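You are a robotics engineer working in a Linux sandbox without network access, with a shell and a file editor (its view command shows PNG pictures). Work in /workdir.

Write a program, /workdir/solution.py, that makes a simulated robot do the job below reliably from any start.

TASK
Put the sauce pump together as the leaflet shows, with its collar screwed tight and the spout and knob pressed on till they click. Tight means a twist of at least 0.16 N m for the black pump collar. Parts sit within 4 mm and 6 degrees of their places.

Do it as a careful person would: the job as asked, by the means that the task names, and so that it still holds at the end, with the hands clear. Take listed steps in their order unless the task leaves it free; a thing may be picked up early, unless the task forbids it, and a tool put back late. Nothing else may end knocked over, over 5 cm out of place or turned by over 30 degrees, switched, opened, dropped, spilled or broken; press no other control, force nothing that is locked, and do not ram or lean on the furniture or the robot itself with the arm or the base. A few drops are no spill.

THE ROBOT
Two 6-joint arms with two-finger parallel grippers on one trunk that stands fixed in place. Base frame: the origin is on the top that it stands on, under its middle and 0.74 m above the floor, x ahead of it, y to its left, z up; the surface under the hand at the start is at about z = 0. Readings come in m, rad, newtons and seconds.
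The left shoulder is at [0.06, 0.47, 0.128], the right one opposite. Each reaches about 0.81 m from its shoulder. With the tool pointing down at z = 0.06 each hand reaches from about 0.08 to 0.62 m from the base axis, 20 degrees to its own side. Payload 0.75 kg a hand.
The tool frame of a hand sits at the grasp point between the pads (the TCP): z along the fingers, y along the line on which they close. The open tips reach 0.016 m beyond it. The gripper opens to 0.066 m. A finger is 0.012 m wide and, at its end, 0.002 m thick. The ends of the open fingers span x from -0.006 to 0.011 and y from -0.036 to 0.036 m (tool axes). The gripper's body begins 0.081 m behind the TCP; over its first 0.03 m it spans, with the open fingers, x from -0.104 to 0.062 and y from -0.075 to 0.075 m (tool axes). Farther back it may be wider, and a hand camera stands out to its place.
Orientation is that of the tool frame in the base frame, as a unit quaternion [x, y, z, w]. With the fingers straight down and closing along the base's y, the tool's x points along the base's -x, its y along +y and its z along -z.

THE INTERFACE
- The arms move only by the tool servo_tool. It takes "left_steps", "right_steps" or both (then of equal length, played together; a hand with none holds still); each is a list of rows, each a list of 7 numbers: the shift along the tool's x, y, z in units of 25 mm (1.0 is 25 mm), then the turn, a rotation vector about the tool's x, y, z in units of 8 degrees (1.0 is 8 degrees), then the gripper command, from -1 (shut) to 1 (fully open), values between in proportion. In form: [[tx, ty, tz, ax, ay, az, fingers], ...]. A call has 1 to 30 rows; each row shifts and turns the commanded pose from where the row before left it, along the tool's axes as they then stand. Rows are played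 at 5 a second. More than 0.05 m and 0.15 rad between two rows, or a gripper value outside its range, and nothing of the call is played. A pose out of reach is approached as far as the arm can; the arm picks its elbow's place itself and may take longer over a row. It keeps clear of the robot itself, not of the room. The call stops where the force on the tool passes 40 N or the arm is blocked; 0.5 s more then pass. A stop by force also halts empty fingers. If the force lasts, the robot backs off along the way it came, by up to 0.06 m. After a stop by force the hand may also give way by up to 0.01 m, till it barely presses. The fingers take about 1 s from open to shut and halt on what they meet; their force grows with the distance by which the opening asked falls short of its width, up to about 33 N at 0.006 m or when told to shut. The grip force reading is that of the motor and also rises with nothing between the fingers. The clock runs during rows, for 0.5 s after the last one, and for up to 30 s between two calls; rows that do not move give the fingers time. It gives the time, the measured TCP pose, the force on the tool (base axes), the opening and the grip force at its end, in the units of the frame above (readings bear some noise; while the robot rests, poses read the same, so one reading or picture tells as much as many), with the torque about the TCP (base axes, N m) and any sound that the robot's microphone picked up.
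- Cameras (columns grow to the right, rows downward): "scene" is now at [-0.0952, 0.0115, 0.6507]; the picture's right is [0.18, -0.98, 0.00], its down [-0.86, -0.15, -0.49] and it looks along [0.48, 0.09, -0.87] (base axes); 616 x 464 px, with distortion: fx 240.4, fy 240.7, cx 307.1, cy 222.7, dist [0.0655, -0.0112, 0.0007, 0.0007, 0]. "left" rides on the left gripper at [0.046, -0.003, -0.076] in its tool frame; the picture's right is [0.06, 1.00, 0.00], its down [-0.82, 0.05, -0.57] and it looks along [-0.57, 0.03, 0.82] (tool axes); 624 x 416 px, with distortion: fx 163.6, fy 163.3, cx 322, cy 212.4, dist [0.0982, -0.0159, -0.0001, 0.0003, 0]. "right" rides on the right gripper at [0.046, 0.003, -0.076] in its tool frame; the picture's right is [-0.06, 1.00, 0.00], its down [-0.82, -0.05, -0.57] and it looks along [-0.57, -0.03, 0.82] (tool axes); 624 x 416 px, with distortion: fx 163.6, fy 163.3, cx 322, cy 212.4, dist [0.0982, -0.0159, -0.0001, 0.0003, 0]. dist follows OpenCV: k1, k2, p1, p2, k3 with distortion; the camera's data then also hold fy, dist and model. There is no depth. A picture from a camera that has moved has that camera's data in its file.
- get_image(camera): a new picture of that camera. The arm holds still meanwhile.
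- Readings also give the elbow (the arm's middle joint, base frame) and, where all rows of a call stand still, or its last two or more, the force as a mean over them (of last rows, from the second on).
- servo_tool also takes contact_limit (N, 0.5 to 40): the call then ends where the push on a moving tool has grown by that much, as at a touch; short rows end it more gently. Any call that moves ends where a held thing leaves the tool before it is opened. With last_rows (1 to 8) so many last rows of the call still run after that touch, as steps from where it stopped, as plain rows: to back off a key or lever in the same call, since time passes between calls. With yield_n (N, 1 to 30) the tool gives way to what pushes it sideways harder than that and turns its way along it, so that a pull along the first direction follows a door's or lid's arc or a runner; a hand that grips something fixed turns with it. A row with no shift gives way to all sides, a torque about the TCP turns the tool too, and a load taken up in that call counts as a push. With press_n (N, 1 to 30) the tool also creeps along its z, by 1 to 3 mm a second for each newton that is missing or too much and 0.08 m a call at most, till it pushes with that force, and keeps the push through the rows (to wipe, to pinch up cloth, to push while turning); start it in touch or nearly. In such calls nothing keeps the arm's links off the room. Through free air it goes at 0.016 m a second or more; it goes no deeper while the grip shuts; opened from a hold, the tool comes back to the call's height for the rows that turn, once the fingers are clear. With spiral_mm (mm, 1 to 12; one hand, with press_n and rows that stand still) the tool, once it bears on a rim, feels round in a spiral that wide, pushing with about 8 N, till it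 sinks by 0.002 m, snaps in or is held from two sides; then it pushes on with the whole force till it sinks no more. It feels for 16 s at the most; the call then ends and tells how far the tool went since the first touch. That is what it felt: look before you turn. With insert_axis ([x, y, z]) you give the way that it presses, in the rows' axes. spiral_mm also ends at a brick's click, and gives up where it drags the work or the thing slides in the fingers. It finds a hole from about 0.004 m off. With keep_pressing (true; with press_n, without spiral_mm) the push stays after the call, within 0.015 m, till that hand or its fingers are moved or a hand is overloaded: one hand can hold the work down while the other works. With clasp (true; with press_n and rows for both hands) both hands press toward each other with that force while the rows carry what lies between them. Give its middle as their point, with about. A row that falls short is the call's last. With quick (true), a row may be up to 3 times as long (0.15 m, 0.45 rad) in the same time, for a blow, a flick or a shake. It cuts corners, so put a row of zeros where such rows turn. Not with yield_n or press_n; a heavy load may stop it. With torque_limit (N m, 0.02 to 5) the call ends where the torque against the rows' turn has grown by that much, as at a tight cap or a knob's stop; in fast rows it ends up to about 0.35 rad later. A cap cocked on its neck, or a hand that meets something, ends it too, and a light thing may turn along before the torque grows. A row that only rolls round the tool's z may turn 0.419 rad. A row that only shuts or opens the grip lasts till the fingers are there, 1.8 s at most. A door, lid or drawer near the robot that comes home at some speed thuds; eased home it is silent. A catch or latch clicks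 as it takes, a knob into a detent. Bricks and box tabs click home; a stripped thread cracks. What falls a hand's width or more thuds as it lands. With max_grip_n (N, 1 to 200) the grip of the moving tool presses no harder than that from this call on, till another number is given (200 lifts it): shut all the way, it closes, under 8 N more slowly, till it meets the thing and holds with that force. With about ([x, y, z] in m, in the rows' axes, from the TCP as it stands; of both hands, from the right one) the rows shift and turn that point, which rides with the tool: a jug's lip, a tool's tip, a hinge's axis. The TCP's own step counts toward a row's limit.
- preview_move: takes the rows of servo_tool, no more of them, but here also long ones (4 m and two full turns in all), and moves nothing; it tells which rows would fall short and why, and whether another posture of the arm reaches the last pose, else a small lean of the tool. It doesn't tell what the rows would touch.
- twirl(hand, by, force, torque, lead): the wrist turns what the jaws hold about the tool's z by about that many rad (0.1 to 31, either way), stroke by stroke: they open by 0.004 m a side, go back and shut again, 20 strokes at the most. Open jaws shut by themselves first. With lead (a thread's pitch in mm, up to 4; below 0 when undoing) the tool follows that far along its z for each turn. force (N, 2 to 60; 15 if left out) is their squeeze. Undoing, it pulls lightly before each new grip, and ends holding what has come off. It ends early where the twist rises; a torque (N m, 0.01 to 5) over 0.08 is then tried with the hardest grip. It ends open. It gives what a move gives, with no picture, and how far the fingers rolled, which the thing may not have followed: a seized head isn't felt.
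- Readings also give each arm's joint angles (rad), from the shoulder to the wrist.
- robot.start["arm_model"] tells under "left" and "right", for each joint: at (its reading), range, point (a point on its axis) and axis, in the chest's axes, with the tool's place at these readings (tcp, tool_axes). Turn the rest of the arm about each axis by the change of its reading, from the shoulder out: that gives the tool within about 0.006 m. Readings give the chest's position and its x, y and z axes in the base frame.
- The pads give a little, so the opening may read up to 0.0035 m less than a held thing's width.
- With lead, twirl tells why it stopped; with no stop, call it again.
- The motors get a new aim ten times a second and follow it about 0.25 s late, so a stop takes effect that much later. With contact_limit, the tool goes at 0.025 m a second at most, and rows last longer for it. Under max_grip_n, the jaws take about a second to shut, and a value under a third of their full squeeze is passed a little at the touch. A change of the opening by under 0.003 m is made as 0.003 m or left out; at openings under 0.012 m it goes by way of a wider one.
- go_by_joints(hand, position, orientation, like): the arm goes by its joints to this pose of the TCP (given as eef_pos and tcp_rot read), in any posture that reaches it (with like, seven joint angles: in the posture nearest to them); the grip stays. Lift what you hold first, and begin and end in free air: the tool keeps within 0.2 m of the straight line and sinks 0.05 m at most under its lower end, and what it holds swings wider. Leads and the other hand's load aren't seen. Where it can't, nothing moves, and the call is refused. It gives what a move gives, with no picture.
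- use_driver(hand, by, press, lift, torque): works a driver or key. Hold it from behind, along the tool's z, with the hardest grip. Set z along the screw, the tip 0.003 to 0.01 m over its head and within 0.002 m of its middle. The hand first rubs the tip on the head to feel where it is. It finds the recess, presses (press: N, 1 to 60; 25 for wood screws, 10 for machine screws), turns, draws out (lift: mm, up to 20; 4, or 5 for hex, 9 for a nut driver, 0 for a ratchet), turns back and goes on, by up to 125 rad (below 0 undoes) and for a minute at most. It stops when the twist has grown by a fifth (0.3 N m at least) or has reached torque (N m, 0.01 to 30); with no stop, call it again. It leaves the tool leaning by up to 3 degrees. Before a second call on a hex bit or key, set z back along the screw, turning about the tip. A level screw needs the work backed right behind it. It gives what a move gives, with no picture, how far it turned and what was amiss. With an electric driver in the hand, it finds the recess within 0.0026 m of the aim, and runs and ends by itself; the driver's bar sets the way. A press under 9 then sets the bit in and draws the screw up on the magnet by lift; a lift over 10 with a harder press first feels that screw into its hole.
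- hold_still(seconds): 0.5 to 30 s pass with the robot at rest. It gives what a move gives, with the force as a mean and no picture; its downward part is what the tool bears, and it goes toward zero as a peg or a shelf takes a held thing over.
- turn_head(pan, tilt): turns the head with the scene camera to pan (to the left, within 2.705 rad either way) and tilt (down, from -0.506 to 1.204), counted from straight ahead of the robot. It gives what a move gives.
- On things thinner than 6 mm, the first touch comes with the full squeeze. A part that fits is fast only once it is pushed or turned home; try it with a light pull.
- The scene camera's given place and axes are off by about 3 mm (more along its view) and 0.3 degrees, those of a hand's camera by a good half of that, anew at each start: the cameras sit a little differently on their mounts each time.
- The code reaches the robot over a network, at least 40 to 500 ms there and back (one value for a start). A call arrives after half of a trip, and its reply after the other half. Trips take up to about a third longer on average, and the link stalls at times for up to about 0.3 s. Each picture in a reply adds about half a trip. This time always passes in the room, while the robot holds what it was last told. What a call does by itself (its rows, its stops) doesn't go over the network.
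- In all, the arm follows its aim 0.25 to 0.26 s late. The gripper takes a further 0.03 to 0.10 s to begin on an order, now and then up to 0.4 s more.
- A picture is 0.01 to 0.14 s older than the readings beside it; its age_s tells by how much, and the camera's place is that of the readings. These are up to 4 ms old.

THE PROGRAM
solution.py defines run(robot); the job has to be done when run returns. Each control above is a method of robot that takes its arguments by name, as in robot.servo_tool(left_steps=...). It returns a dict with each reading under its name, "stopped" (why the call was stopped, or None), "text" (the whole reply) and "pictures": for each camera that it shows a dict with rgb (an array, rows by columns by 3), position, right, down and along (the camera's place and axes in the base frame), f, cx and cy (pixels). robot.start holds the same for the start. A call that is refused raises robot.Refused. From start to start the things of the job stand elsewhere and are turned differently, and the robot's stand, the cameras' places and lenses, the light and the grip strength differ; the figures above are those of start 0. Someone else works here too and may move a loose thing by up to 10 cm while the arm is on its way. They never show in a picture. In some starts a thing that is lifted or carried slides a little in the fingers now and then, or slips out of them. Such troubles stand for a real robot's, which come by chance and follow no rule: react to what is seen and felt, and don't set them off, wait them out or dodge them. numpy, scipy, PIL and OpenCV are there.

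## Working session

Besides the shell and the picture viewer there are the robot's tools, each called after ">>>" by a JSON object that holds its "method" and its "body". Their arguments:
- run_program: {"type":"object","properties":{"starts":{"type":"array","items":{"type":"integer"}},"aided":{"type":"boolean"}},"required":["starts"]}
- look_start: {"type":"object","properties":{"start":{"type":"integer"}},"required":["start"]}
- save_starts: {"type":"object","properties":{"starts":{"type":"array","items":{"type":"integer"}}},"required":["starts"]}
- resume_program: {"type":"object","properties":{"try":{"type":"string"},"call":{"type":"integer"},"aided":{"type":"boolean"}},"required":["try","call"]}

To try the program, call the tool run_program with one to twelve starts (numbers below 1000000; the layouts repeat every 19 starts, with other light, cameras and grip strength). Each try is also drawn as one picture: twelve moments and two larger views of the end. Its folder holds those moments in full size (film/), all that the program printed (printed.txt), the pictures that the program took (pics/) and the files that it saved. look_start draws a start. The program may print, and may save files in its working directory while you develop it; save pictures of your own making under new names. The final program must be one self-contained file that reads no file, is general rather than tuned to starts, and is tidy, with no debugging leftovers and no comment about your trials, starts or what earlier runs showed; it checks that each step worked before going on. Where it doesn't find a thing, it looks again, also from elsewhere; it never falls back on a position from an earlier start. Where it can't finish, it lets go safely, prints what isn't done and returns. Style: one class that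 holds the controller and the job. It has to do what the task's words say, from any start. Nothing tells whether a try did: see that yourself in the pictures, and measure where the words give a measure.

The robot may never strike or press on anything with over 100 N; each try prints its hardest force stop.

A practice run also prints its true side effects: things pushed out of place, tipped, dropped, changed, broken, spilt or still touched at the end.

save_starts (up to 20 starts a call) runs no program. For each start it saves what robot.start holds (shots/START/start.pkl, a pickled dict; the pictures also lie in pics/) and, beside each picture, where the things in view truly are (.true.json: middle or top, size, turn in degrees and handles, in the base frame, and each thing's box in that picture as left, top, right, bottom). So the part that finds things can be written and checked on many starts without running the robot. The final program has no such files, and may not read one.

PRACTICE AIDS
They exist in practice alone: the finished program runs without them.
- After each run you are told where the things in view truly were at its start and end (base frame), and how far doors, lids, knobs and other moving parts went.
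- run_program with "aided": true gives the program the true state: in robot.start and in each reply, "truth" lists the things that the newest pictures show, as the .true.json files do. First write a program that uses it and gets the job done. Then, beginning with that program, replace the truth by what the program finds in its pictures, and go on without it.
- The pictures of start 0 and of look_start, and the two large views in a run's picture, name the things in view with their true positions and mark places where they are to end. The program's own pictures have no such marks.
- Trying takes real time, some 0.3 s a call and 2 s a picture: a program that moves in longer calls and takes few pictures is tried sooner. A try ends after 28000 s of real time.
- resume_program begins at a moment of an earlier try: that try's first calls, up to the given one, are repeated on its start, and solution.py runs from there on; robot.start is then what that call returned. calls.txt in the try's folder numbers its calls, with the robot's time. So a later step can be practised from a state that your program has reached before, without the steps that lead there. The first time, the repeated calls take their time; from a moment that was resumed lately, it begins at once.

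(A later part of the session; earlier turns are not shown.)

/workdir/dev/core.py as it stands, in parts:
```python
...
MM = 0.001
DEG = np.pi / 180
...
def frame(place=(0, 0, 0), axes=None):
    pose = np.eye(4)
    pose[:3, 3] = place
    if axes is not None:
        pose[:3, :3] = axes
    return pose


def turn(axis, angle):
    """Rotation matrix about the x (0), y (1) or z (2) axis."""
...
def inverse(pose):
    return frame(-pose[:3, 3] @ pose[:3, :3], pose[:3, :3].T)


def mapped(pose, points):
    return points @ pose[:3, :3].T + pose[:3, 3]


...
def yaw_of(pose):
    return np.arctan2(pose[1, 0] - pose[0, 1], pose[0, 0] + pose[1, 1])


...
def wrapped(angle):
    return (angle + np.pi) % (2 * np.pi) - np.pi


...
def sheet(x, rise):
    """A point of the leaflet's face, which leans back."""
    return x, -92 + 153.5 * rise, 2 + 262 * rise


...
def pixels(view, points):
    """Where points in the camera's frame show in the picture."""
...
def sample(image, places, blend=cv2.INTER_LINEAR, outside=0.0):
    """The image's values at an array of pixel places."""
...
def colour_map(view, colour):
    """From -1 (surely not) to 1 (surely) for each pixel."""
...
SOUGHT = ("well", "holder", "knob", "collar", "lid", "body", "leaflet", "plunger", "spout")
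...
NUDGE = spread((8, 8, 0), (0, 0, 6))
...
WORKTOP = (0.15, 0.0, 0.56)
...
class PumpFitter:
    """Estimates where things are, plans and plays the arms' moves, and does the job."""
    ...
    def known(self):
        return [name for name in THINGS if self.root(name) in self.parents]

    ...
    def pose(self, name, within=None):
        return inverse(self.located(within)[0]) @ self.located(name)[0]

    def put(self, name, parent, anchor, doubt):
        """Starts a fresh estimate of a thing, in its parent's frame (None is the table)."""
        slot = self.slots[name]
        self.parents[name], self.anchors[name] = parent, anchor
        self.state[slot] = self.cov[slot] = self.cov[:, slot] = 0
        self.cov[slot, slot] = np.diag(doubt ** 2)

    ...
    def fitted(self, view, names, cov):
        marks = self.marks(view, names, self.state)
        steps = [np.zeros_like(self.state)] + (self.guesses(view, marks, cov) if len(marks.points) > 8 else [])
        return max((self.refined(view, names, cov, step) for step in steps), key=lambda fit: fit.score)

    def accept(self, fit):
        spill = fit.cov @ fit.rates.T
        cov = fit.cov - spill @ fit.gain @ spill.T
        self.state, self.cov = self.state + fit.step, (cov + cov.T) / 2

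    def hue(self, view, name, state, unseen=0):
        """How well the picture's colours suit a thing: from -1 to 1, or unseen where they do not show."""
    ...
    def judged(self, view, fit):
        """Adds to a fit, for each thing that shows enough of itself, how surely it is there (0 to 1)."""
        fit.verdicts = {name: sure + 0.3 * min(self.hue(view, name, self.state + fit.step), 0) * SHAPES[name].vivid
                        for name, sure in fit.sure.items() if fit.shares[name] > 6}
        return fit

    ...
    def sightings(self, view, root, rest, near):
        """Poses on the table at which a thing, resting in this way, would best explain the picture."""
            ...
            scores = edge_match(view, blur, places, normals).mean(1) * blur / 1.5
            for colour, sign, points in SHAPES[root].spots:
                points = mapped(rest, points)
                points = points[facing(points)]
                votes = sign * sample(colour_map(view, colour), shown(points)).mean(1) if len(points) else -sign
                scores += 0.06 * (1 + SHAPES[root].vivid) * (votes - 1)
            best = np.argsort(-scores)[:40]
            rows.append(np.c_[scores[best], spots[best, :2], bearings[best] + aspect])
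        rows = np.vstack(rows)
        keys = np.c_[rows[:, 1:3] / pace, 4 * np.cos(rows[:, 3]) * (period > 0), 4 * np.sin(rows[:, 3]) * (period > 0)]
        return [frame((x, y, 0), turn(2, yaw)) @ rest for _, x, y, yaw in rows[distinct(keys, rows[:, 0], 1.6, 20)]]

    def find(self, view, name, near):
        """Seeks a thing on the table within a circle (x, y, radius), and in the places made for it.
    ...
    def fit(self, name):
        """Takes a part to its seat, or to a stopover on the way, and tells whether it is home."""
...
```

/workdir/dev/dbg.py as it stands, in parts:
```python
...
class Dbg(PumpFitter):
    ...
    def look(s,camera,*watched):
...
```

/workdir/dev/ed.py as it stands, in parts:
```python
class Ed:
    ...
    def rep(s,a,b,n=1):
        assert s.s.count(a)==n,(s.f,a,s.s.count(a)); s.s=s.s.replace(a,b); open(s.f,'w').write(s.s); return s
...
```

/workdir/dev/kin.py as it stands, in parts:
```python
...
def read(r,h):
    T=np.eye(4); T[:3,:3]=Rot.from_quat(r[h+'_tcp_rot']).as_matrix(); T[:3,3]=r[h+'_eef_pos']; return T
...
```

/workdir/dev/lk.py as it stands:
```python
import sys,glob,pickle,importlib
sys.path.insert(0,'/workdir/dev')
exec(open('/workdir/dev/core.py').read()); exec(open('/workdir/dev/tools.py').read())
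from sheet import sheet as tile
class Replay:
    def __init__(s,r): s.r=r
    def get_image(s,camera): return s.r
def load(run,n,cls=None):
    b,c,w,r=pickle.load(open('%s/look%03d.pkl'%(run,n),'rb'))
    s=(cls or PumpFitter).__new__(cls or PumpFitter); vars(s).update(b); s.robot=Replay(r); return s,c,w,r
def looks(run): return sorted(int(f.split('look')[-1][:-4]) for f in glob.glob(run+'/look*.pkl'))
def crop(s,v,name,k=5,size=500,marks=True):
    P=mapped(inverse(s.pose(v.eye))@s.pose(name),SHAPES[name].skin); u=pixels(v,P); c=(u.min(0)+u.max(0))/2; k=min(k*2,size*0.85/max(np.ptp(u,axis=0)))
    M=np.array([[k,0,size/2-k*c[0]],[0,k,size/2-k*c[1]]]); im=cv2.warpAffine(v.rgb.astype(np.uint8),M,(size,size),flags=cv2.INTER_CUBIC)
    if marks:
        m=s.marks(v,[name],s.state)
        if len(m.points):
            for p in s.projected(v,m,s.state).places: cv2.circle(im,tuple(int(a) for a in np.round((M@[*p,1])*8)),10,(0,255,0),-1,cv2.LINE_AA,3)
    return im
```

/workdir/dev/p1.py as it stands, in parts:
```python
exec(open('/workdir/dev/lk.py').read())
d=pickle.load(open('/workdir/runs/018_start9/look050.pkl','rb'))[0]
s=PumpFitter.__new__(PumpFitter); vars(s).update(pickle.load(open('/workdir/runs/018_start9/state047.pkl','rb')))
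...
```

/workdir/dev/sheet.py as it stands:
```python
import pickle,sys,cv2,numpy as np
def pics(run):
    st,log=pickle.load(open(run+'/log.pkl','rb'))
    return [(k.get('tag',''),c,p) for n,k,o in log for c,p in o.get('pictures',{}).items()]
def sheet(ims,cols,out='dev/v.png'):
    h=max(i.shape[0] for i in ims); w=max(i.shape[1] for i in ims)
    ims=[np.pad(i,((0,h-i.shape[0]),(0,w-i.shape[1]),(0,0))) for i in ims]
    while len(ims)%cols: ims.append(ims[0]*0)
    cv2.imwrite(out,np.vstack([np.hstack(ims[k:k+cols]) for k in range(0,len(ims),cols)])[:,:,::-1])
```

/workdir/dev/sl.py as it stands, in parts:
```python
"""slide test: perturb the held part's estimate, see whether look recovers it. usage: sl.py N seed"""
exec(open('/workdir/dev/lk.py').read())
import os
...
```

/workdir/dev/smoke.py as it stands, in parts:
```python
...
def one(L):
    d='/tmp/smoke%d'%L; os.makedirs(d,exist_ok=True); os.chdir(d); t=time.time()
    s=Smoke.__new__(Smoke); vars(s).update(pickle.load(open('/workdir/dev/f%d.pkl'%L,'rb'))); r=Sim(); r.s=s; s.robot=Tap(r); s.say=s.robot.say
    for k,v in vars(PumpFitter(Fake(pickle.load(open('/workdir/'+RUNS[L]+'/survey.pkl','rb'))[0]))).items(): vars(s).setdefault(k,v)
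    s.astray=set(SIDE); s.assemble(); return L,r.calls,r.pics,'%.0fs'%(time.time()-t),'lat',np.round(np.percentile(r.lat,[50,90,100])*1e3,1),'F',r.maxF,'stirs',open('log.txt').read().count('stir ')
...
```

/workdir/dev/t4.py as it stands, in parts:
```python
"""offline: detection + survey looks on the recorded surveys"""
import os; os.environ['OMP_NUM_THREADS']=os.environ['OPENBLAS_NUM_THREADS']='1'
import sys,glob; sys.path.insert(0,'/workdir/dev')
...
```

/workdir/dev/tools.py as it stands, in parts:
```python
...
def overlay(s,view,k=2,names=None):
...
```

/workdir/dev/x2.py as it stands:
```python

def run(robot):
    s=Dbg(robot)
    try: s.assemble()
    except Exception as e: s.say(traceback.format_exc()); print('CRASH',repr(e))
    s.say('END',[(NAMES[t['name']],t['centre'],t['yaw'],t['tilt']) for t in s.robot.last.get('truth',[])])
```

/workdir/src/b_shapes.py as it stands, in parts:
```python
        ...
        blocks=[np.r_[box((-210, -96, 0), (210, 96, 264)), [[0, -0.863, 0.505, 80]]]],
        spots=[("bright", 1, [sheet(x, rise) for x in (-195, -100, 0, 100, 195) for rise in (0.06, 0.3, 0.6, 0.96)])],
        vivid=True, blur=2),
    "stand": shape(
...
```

View /workdir/dev/v.png

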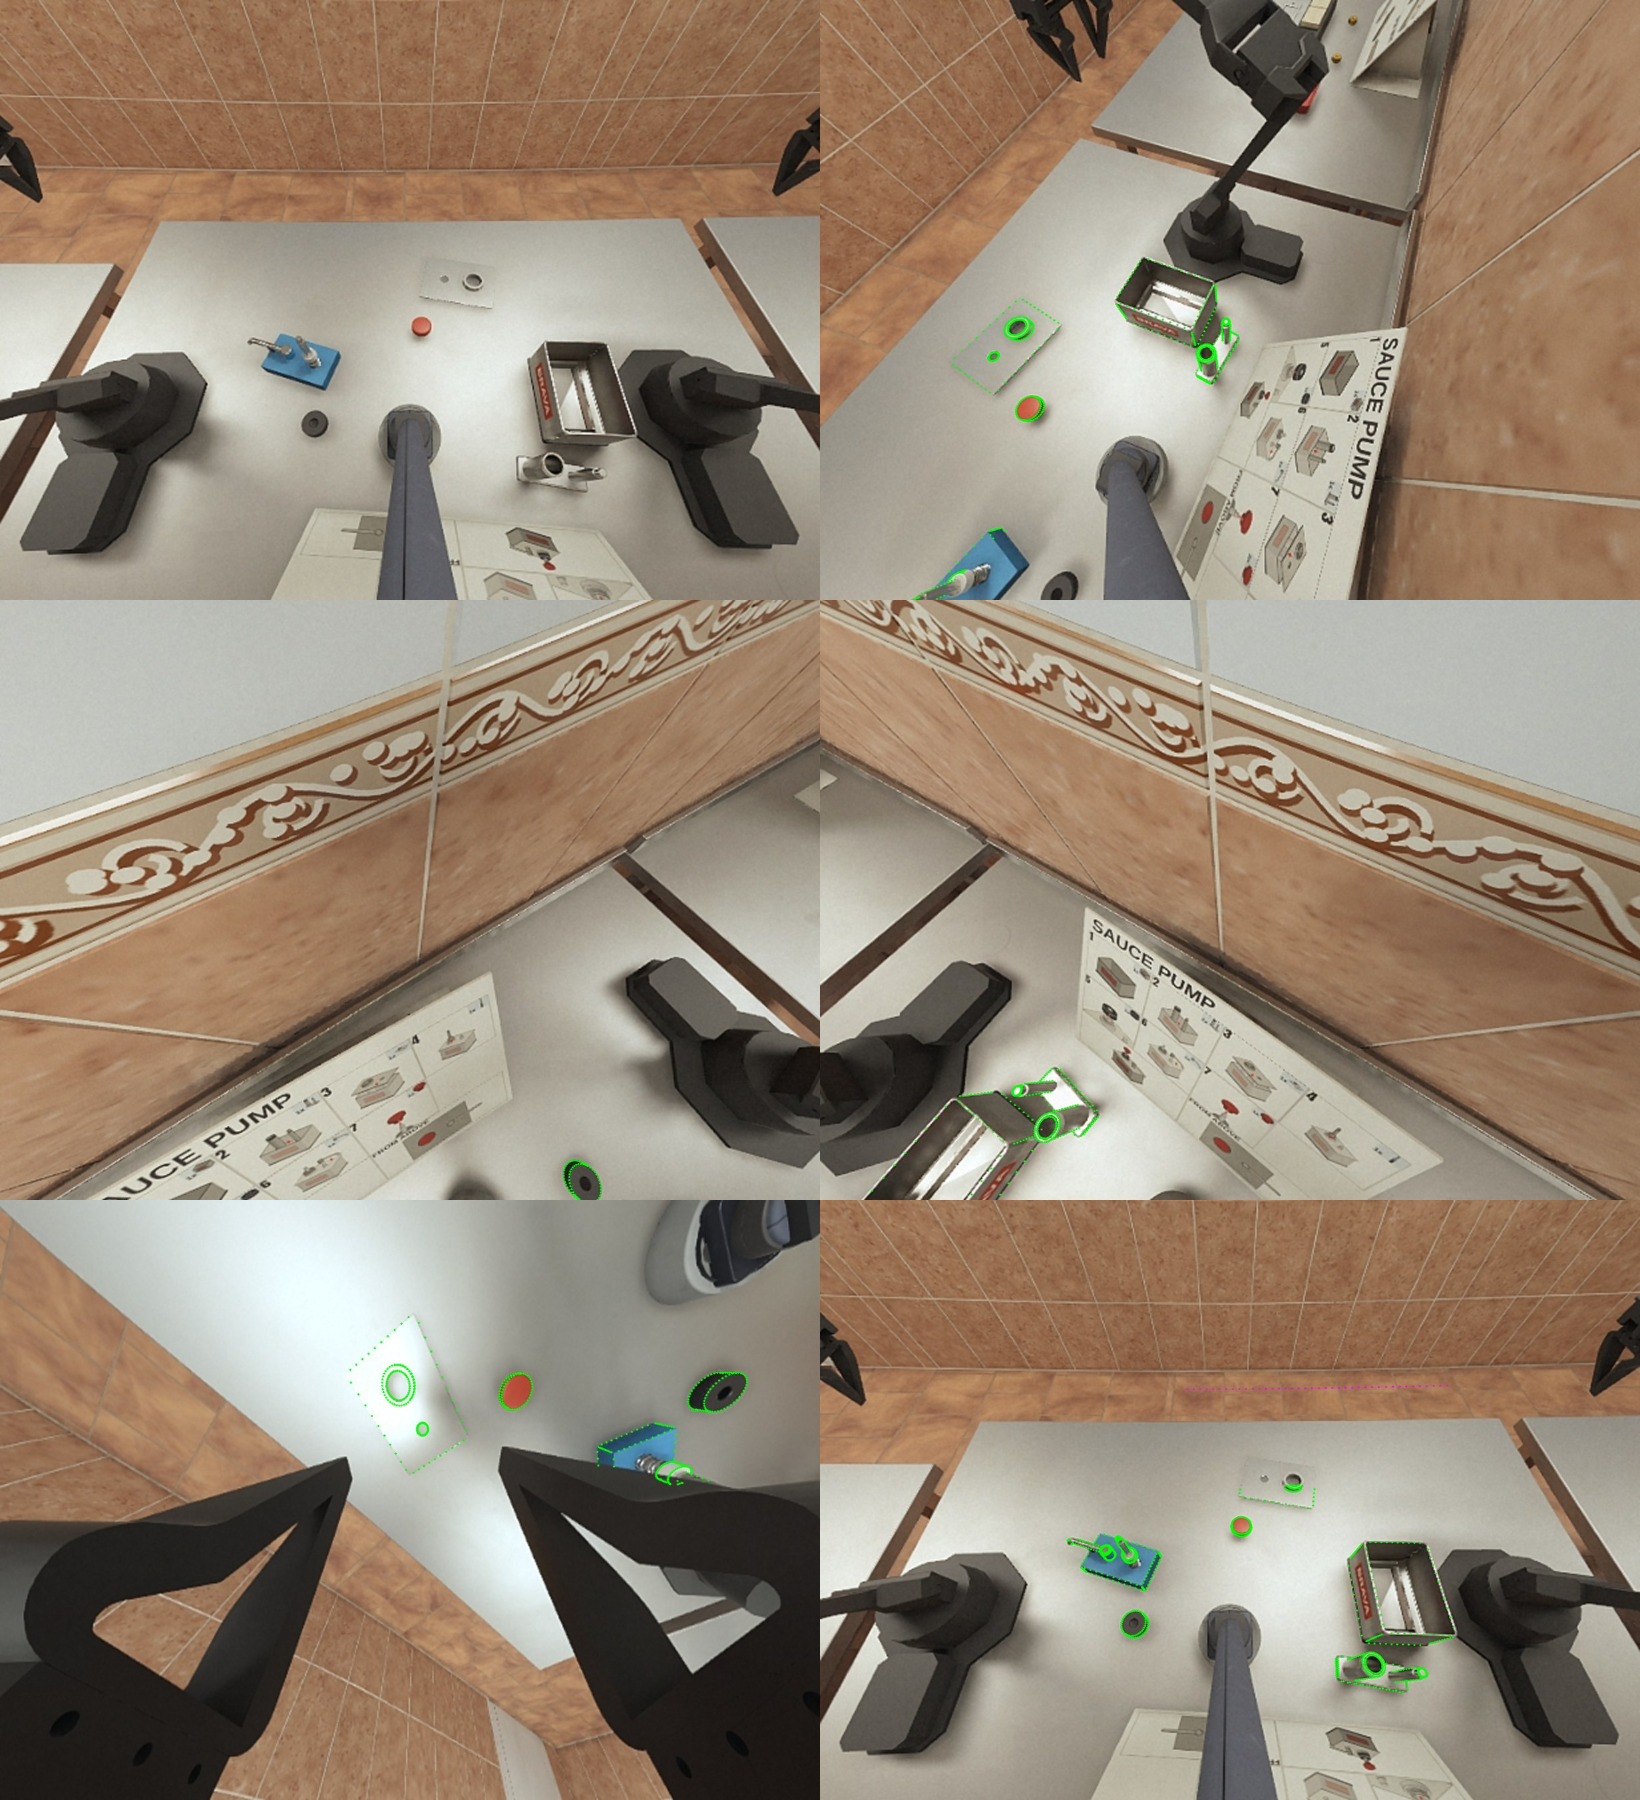

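```bash
cd /workdir && python3 - <<'E'
exec(open('dev/lk.py').read())
for L in range(19):
    d=pickle.load(open('dev/f%d.pkl'%L,'rb')); s=PumpFitter.__new__(PumpFitter); vars(s).update(d)
    if 'leaflet' in s.known():
        P=s.pose('leaflet'); print(L,np.round(P[:2,3],3),round(yaw_of(P)/DEG),round(s.merits['leaflet'],2))
    else: print(L,'none')
d=pickle.load(open('dev/f9.pkl','rb')); s9=PumpFitter.__new__(PumpFitter); vars(s9).update(d)
ims=[]
for n in (12,14,16):
    s,c,w,r=load('runs/019_start47',n); v=s.look(c)
    ims.append(np.dstack([(colour_map(v,'bright')*127+128).astype(np.uint8)]*3))
    S=s.sightings(v,'leaflet',np.eye(4),np.array(WORKTOP))
    print(n,[(np.round(P[:2,3],2).tolist(),round(yaw_of(P)/DEG)) for P in S[:6]])
    if 'leaflet' in s9.known():
        s.put('leaflet',None,s9.pose('leaflet'),NUDGE); fit=s.judged(v,s.fitted(v,['leaflet'],s.cov)); print(fit.sure,fit.shares,s.hue(v,'leaflet',s.state+fit.step)); s.accept(fit)
    ims.append(overlay(s,v,1))
tile(ims,2,'dev/v.png')
E
```

```text
Traceback (most recent call last):
  File "<stdin>", line 5, in <module>
AttributeError: 'PumpFitter' object has no attribute 'merits'. Did you mean: 'merit'?
```

View /workdir/dev/v.png

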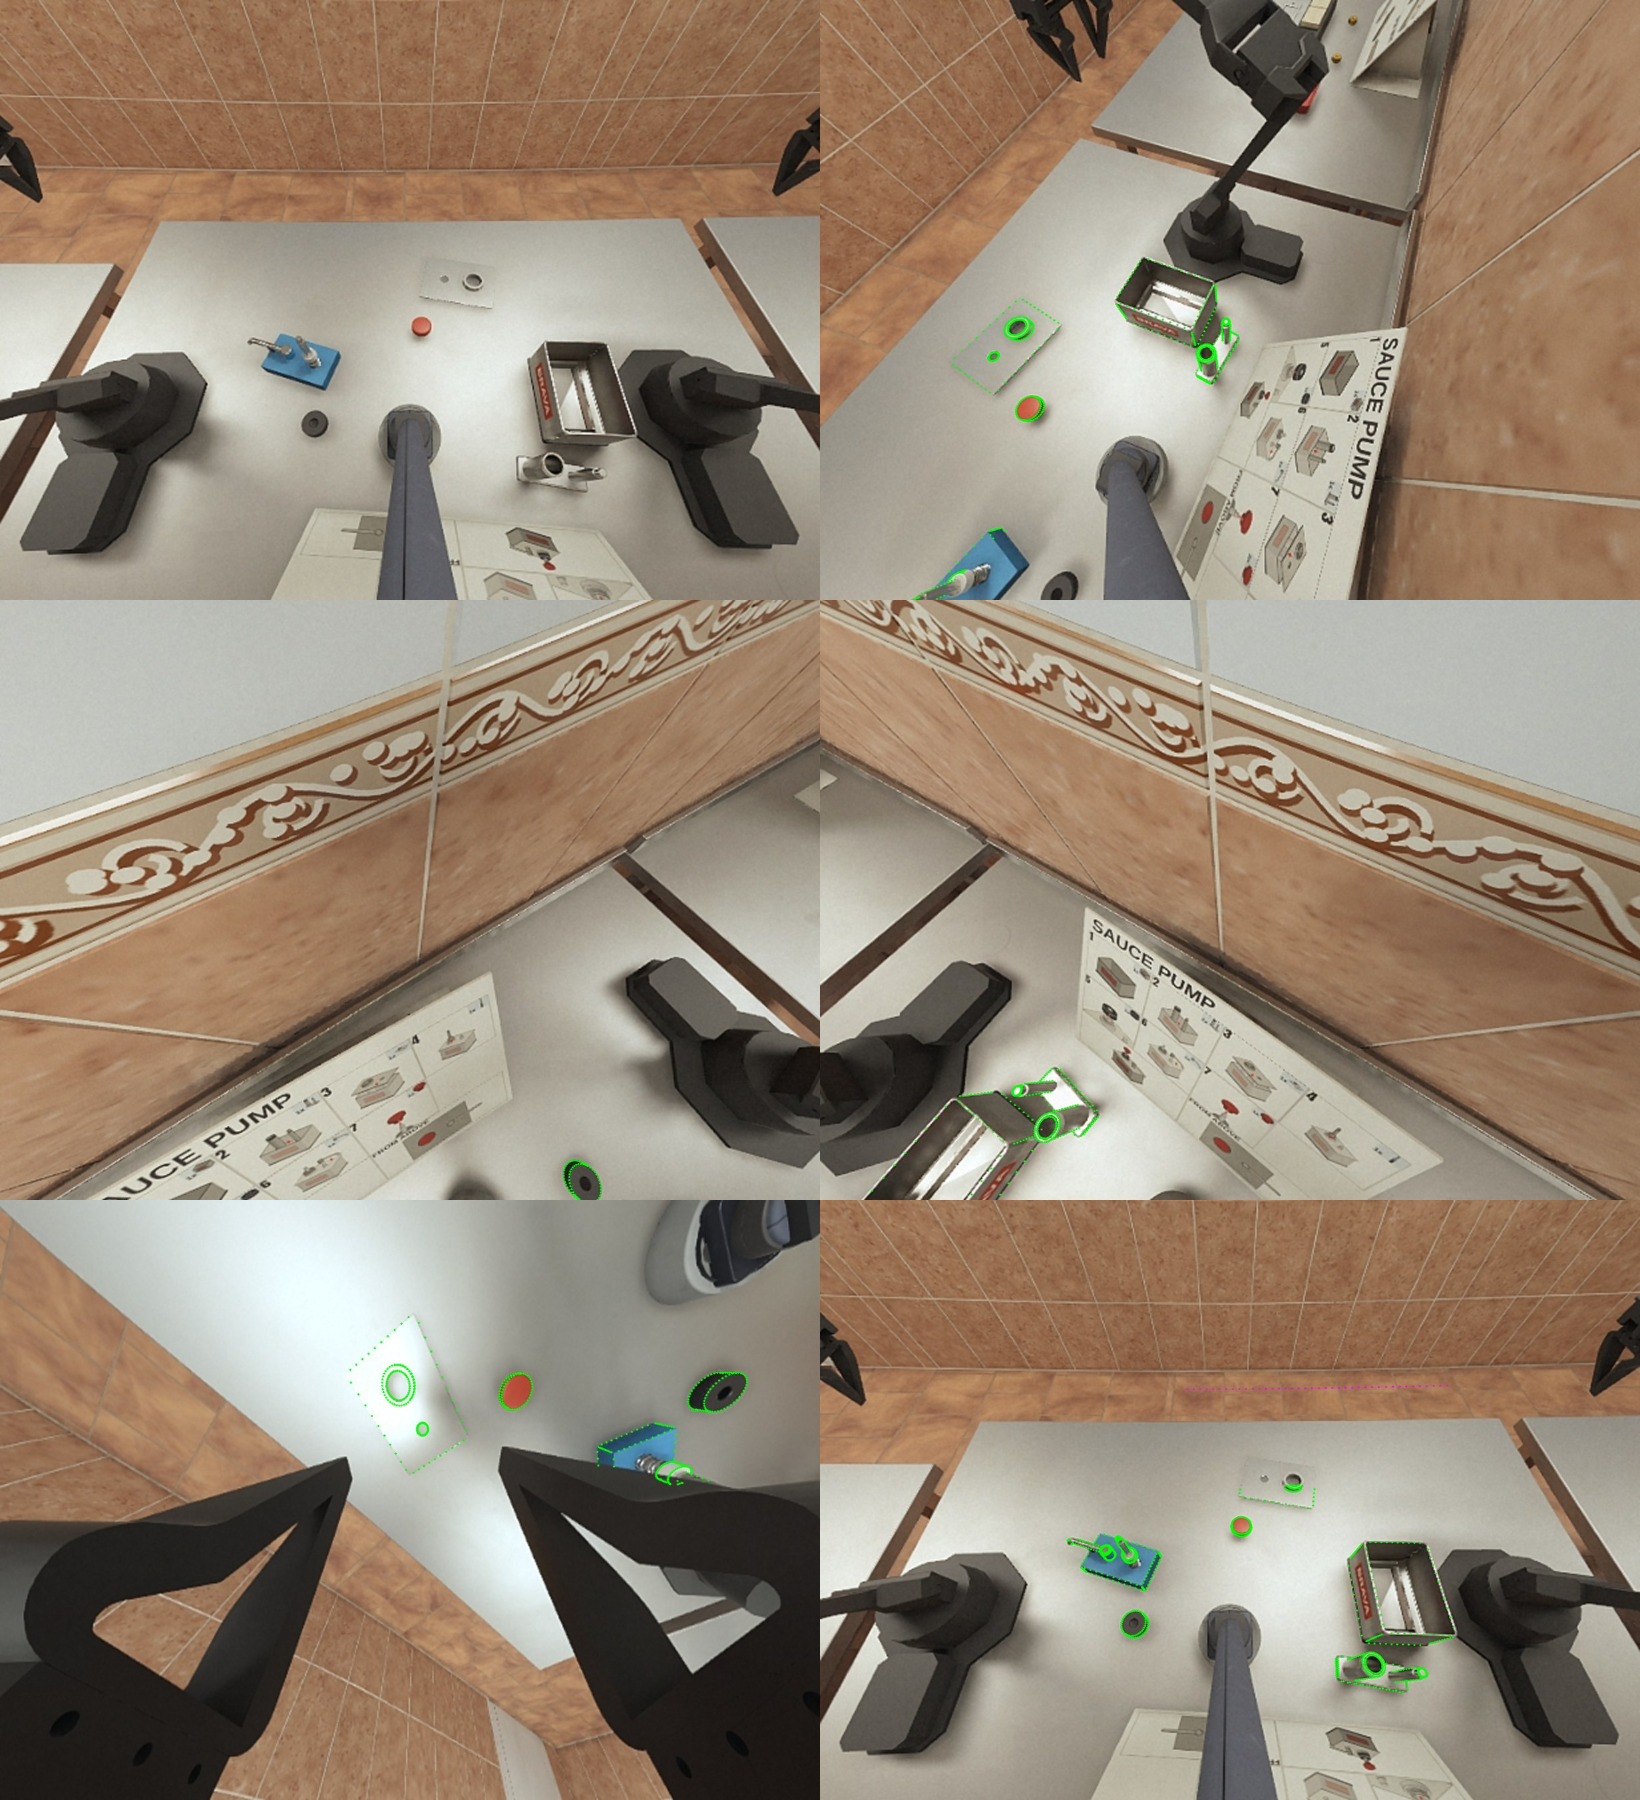

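```bash
cd /workdir && cat > dev/lf2.py <<'E'
exec(open('dev/lk.py').read())
for L in range(19):
    d=pickle.load(open('dev/f%d.pkl'%L,'rb')); s=PumpFitter.__new__(PumpFitter); vars(s).update(d)
    if 'leaflet' in s.known():
        P=s.pose('leaflet'); print(L,np.round(P[:2,3],3),round(yaw_of(P)/DEG),round(s.merit['leaflet'],2))
    else: print(L,'none')
s9=load('runs/018_start9',looks('runs/018_start9')[-1])[0]; print(s9.pose('leaflet'))
ims=[]
for n in (12,14,16):
    s,c,w,r=load('runs/019_start47',n); v=s.look(c)
    ims.append(np.dstack([(colour_map(v,'bright')*127+128).astype(np.uint8)]*3))
    S=s.sightings(v,'leaflet',np.eye(4),np.array(WORKTOP))
    print(n,[(np.round(P[:2,3],2).tolist(),round(yaw_of(P)/DEG)) for P in S[:6]])
    if 'leaflet' in s9.known():
        s.put('leaflet',None,s9.pose('leaflet'),NUDGE); fit=s.judged(v,s.fitted(v,['leaflet'],s.cov)); print(fit.sure,fit.shares,s.hue(v,'leaflet',s.state+fit.step)); s.accept(fit)
    ims.append(overlay(s,v,1))
tile(ims,2,'dev/v.png')
E
python3 dev/lf2.py
```

```text
Traceback (most recent call last):
  File "/workdir/dev/lf2.py", line 5, in <module>
    P=s.pose('leaflet'); print(L,np.round(P[:2,3],3),round(yaw_of(P)/DEG),round(s.merit['leaflet'],2))
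                                                                                ~~~~~~~^^^^^^^^^^^
IndexError: invalid index to scalar variable.
```

```bash
cd /workdir && sed -i "s/,round(s.merit\['leaflet'\],2))/)/" dev/lf2.py && python3 dev/lf2.py
```

```text
0 [ 0.635 -0.048] -92
1 [0.625 0.027] -90
2 [ 0.586 -0.015] -95
3 [0.538 0.062] -84
4 [0.532 0.009] -89
5 [0.475 0.003] -88
6 [ 0.583 -0.013] -81
7 [0.605 0.023] -90
8 [ 0.602 -0.059] -86
9 none
10 [0.644 0.061] -88
11 [0.644 0.064] -93
12 [0.624 0.035] -89
13 [0.586 0.194] -88
14 [0.646 0.067] -95
15 [ 0.597 -0.01 ] -102
16 [ 0.57  -0.173] -88
17 [ 0.644 -0.059] -96
18 [ 0.599 -0.039] -86
[[ 0.0681 -0.9977  0.     -0.2004]
 [ 0.9977  0.0681  0.     -0.0583]
 [ 0.      0.      1.      0.    ]
 [ 0.      0.      0.      1.    ]]
12 [([-0.33, -0.15], -89), ([0.41, -0.25], 91), ([0.41, -0.32], 91), ([0.41, -0.2], 89), ([-0.33, -0.11], -89), ([0.41, -0.15], 87)]
{'leaflet': np.float64(0.8467017778158481)} {'leaflet': np.float64(79.69895480101846)} 0.37245396
14 [([-0.23, -0.04], 89), ([0.07, 0.27], 169), ([-0.23, 0.39], 89), ([-0.35, 0.08], -90), ([-0.23, 0.13], 90), ([-0.23, -0.08], 89)]
{'leaflet': np.float64(0.871756321158423)} {'leaflet': np.float64(85.23486264330538)} 0.40655214
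16 [([-0.23, -0.08], 89), ([-0.23, 0.04], 89), ([-0.23, -0.15], 89), ([-0.23, -0.04], 89), ([-0.23, -0.27], 87), ([-0.35, -0.08], -89)]
{'leaflet': np.float64(0.8348832559515703)} {'leaflet': np.float64(114.59055311483334)} 0.40775955
```

View /workdir/dev/v.png

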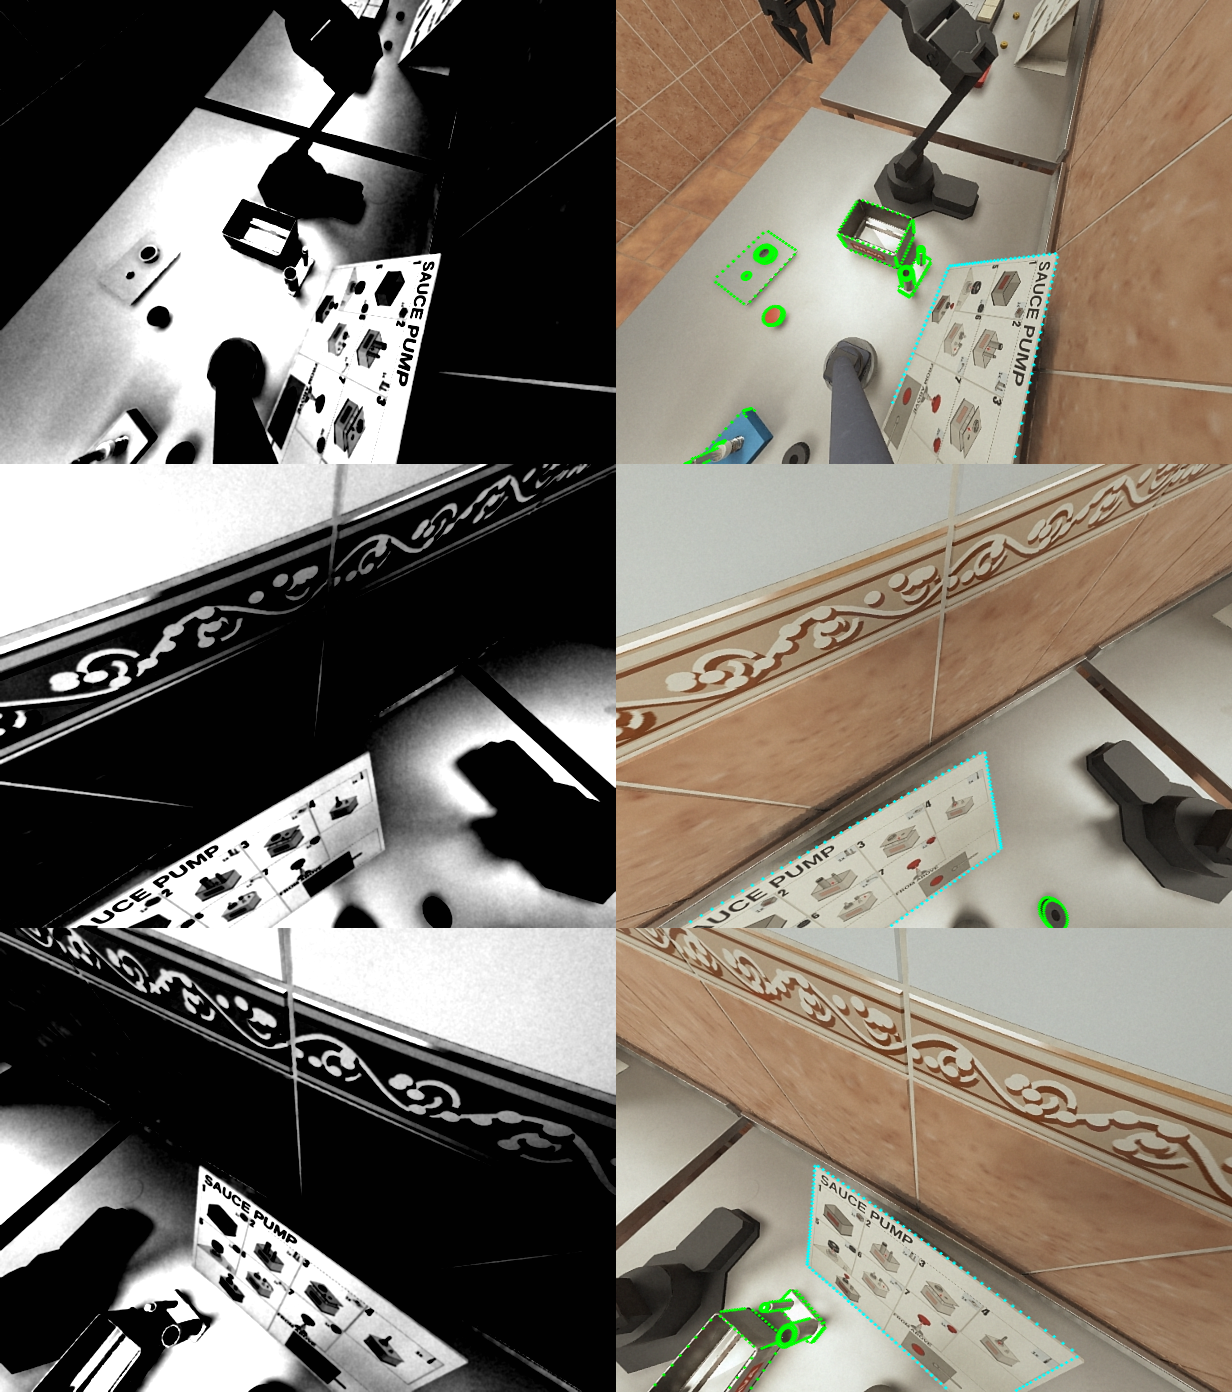

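```bash
cd /workdir && cat > dev/lf3.py <<'E'
exec(open('dev/lk.py').read())
s9=load('runs/018_start9',looks('runs/018_start9')[-1])[0]
ims=[]
def rect(s,v):
    X,R=np.meshgrid(np.linspace(-210,210,841),np.linspace(1,0,601))
    P=np.stack(sheet(X,R),-1)*MM
    u=pixels(v,mapped(inverse(s.pose(v.eye))@s.pose('leaflet'),P))
    return sample(v.rgb,u).clip(0,255).astype(np.uint8), np.dstack([(sample(colour_map(v,'plain'),u)*127+128).astype(np.uint8)]*3)
s,c,w,r=load('runs/019_start47',16); v=s.look(c)
s.put('leaflet',None,s9.pose('leaflet'),NUDGE); s.accept(s.fitted(v,['leaflet'],s.cov)); ims+=rect(s,v)
for run in ('runs/019_start38','runs/019_start45'):
    for n in looks(run):
        s,c,w,r=load(run,n)
        if c=='scene' and 'leaflet' in s.known(): v=s.look(c); ims+=rect(s,v); break
tile(ims,2,'dev/v.png')
E
python3 dev/lf3.py
```

```text
(no output)
```

View /workdir/dev/v.png

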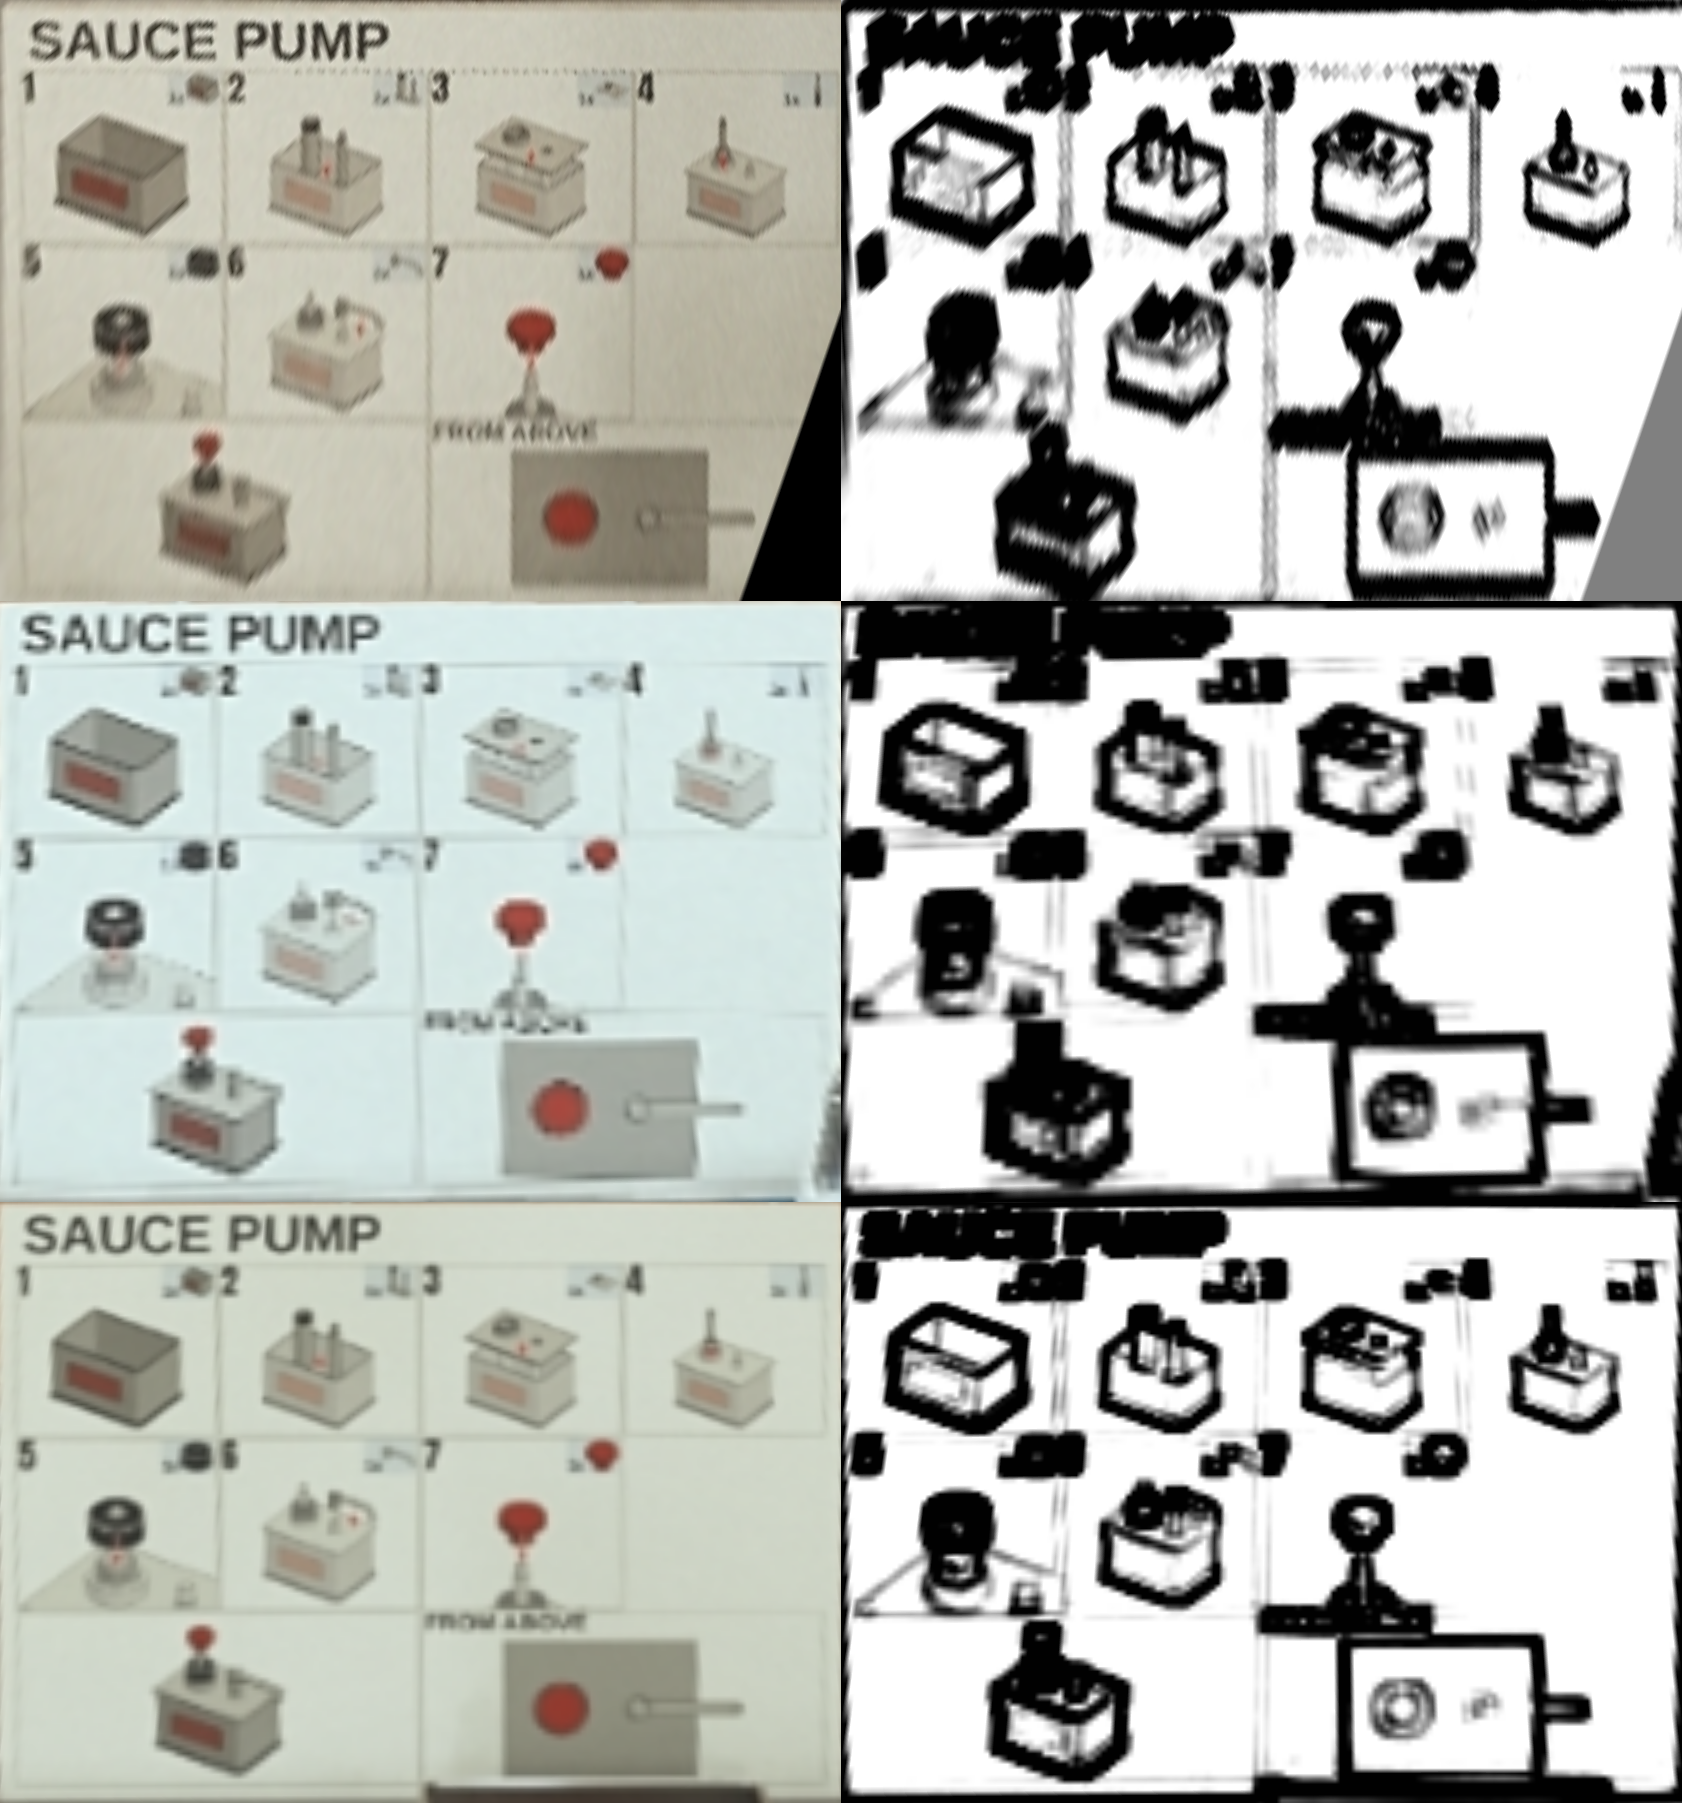

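```bash
cd /workdir && python3 - <<'E'
exec(open('dev/ed.py').read())
Ed('src/b_shapes.py').rep('''        spots=[("bright", 1, [sheet(x, rise) for x in (-195, -100, 0, 100, 195) for rise in (0.06, 0.3, 0.6, 0.96)])],
''','''        spots=[("bright", 1, [sheet(x, rise) for x in (-195, -100, 0, 100, 195) for rise in (0.06, 0.3, 0.6, 0.96)]),
               ("plain", 1, [sheet(x, rise) for x, rise in (
                   (50, 0.95), (115, 0.95), (180, 0.95), (155, 0.5), (155, 0.38), (-175, 0.17), (-35, 0.17))]),
               ("plain", -1, [sheet(x, rise) for x, rise in (
                   (-180, 0.94), (-135, 0.94), (-80, 0.94), (-40, 0.94), (-50, 0.78), (52, 0.78), (147, 0.75),
                   (-151, 0.46), (-43, 0.47), (52, 0.3), (-105, 0.18))])],
''')
E
dev/build.sh dev/tools.py dev/dbg.py dev/x2.py
cat > dev/lf4.py <<'E'
"""leaflet detection in all survey looks of recent runs"""
import os; os.environ['OMP_NUM_THREADS']=os.environ['OPENBLAS_NUM_THREADS']='1'
exec(open('dev/lk.py').read())
def one(run):
    out=[]; L=looks(run)
    if not L or L[0]>10: return run
    ref=load(run,L[-1])[0]; ref=ref.pose('leaflet') if 'leaflet' in ref.known() else np.eye(4)
    if run.endswith('47'): ref=frame((-.2,-.058,0),turn(2,86*DEG))
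    for n in [n for n in L if n<34][:12]:
        s,c,w,r=load(run,n); vars(s).setdefault('traces',{}); s.merits=dict.fromkeys(SOUGHT,0.); s.parents.pop('leaflet',0)
        v=s.look(c)
        if s.find(v,'leaflet',WORKTOP): P=s.pose('leaflet'); out.append('%s%d:%.2f(%.0f)'%(c[0],n,s.merits['leaflet'],np.linalg.norm((P-ref)[:2,3])/MM))
        else: out.append('%s%d:-'%(c[0],n))
    return run+' '+' '.join(out)
from multiprocessing import Pool
with Pool(2) as p:
    for o in p.imap(one,sorted(glob.glob('runs/01[789]_*'))): print(o,flush=True)
E
python3 dev/lf4.py; python3 dev/t4.py | grep -o "^[0-9]* \|leaflet[^|]*|\|MISSING.*\|[a-z]*@[^|]*BAD" | tr '\n' ' ' | sed 's/\] \([0-9]* \)/]\n\1/g'
```

```text
runs/017_start0 s6:0.83(637)
runs/017_start2 s6:0.78(583)
runs/017_start3 s6:0.80(542)
runs/017_start9 s6:-
runs/018_start0 s6:0.83(6) l9:0.74(4) l11:- l13:0.75(2) r16:0.74(6) r18:- r20:0.77(4) s22:0.83(4) r24:- r26:- r29:- r32:-
runs/018_start2 s6:0.78(5) s8:0.81(5) l11:0.65(18) l13:- l15:0.68(4) r18:0.74(5) r20:- r22:0.72(4) s24:0.81(4) l26:- l28:- l31:-
runs/018_start3 s6:0.80(1) l9:0.75(1) l11:- l13:0.71(1) r16:0.78(5) r18:- r20:0.72(7) s22:0.80(1) l24:- l26:- l29:- l32:-
runs/018_start9 s6:- s8:- s10:- s12:0.72(7) s14:0.72(1) s16:0.77(6) l19:- l21:- l23:- r26:- r28:- r30:-
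runs/019_start38 s6:0.85(2) l9:0.75(2) l11:- l13:0.78(7) r16:0.79(1) r18:- r20:0.75(2) s22:0.84(3) r24:- r26:- r29:- r32:-
runs/019_start40 s6:0.75(8) s8:0.81(4) l11:0.78(3) l13:- l15:0.78(3) r18:0.79(4) r20:- r22:0.77(2) s24:0.80(2) l26:- l28:- l31:-
runs/019_start41 s6:0.79(11) s8:0.81(1) l11:0.78(1) l13:- l15:0.72(9) r18:0.79(3) r20:- r22:0.74(1) s24:0.81(1) l26:- l28:- l31:-
runs/019_start45 s6:0.80(10) l9:0.78(6) l11:- l13:0.76(5) r16:0.71(17) r18:- r20:0.58(17) s22:0.82(4) l24:- l26:- l29:- l32:-
runs/019_start47 s6:- s8:- s10:- s12:- s14:- s16:0.58(208) l19:- l21:- l23:- r26:- r28:- r30:0.71(605)
runs/019_start48 s6:0.80(7) s8:0.82(5) l11:0.79(6) l13:- l15:- r18:0.72(19) r20:- r22:0.76(9) s24:0.81(4) l26:- l28:- l31:-
0  MISSING [] low ['l2:plunger 0.38']
1  MISSING [] low []
2  MISSING [] low []
3  MISSING [] low []
4  MISSING [] low []
5  MISSING [] low []
6  MISSING [] low ['r6:lid 0.49']
7  MISSING [] low []
8  MISSING [] low []
9  MISSING ['leaflet'] low []
10  MISSING [] low []
11  MISSING [] low []
12  MISSING [] low ['r8:lid 0.41']
13  MISSING [] low []
14  MISSING [] low []
15  MISSING [] low []
16  MISSING [] low []
17  MISSING [] low []
18  leaflet@0 0.77 5/0 | collar@1 0.55 403/0 BAD MISSING [] low [] 
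```

```bash
cd /workdir && cat > dev/lf5.py <<'E'
src=open('dev/core.py').read().replace("        rows = np.vstack(rows)\n        keys","        rows = self.rows = np.vstack(rows)\n        keys")
import sys
for blur in (4,2.5):
    exec(open('dev/lk.py').read()); exec(src.replace("else 4\n","else %s\n"%blur))
    ref=frame((-.2,-.058,0),turn(2,86*DEG))
    for n in (12,14,16):
        s,c,w,r=load('runs/019_start47',n); v=s.look(c); t=time.time()
        S=s.sightings(v,'leaflet',np.eye(4),np.array(WORKTOP)); R=s.rows
        near=(np.hypot(R[:,1]+.2,R[:,2]+.058)<.025)&(abs(wrapped(R[:,3]-86*DEG))<6*DEG)
        print(blur,n,'%.1fs'%(time.time()-t),'top',np.sort(R[:,0])[::-1][[0,20,100]],'true',R[near,0].max(initial=-9),[(np.round(P[:2,3],2).tolist(),round(yaw_of(P)/DEG)) for P in S[:5]])
E
python3 dev/lf5.py
```

```text
4 12 0.4s top [0.5778 0.2595 0.0712] true 0.16065982706072623 [([-0.33, -0.15], -89), ([0.41, -0.25], 91), ([0.41, -0.32], 91), ([0.41, -0.2], 89), ([0.17, -0.27], 10)]
4 14 0.3s top [0.3763 0.1413 0.0216] true 0.2783471880144509 [([-0.23, -0.04], 89), ([0.07, 0.27], 169), ([-0.23, 0.13], 90), ([-0.23, 0.01], 88), ([-0.23, 0.06], 87)]
4 16 0.2s top [0.3815 0.1753 0.0367] true 0.27140246473064844 [([-0.23, -0.08], 89), ([-0.23, 0.04], 89), ([-0.23, -0.04], 89), ([-0.23, -0.27], 87), ([-0.23, -0.15], 89)]
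2.5 12 1.3s top [0.2783 0.1709 0.0234] true 0.171647448316195 [([-0.33, -0.12], -93), ([-0.33, -0.09], -94), ([0.4, -0.26], 89), ([0.4, -0.3], 89), ([-0.33, -0.15], -90)]
2.5 14 0.8s top [ 0.1673  0.0401 -0.0405] true 0.10692749528054774 [([-0.24, -0.03], 90), ([-0.21, -0.06], 81), ([0.07, 0.26], 168), ([-0.24, 0.03], 89), ([-0.24, -0.09], 91)]
2.5 16 0.7s top [ 0.2308  0.0731 -0.0204] true 0.23083080183211585 [([-0.21, -0.08], 82), ([-0.24, -0.02], 91), ([-0.21, -0.17], 87), ([-0.24, 0.01], 87), ([-0.22, -0.06], 93)]
```

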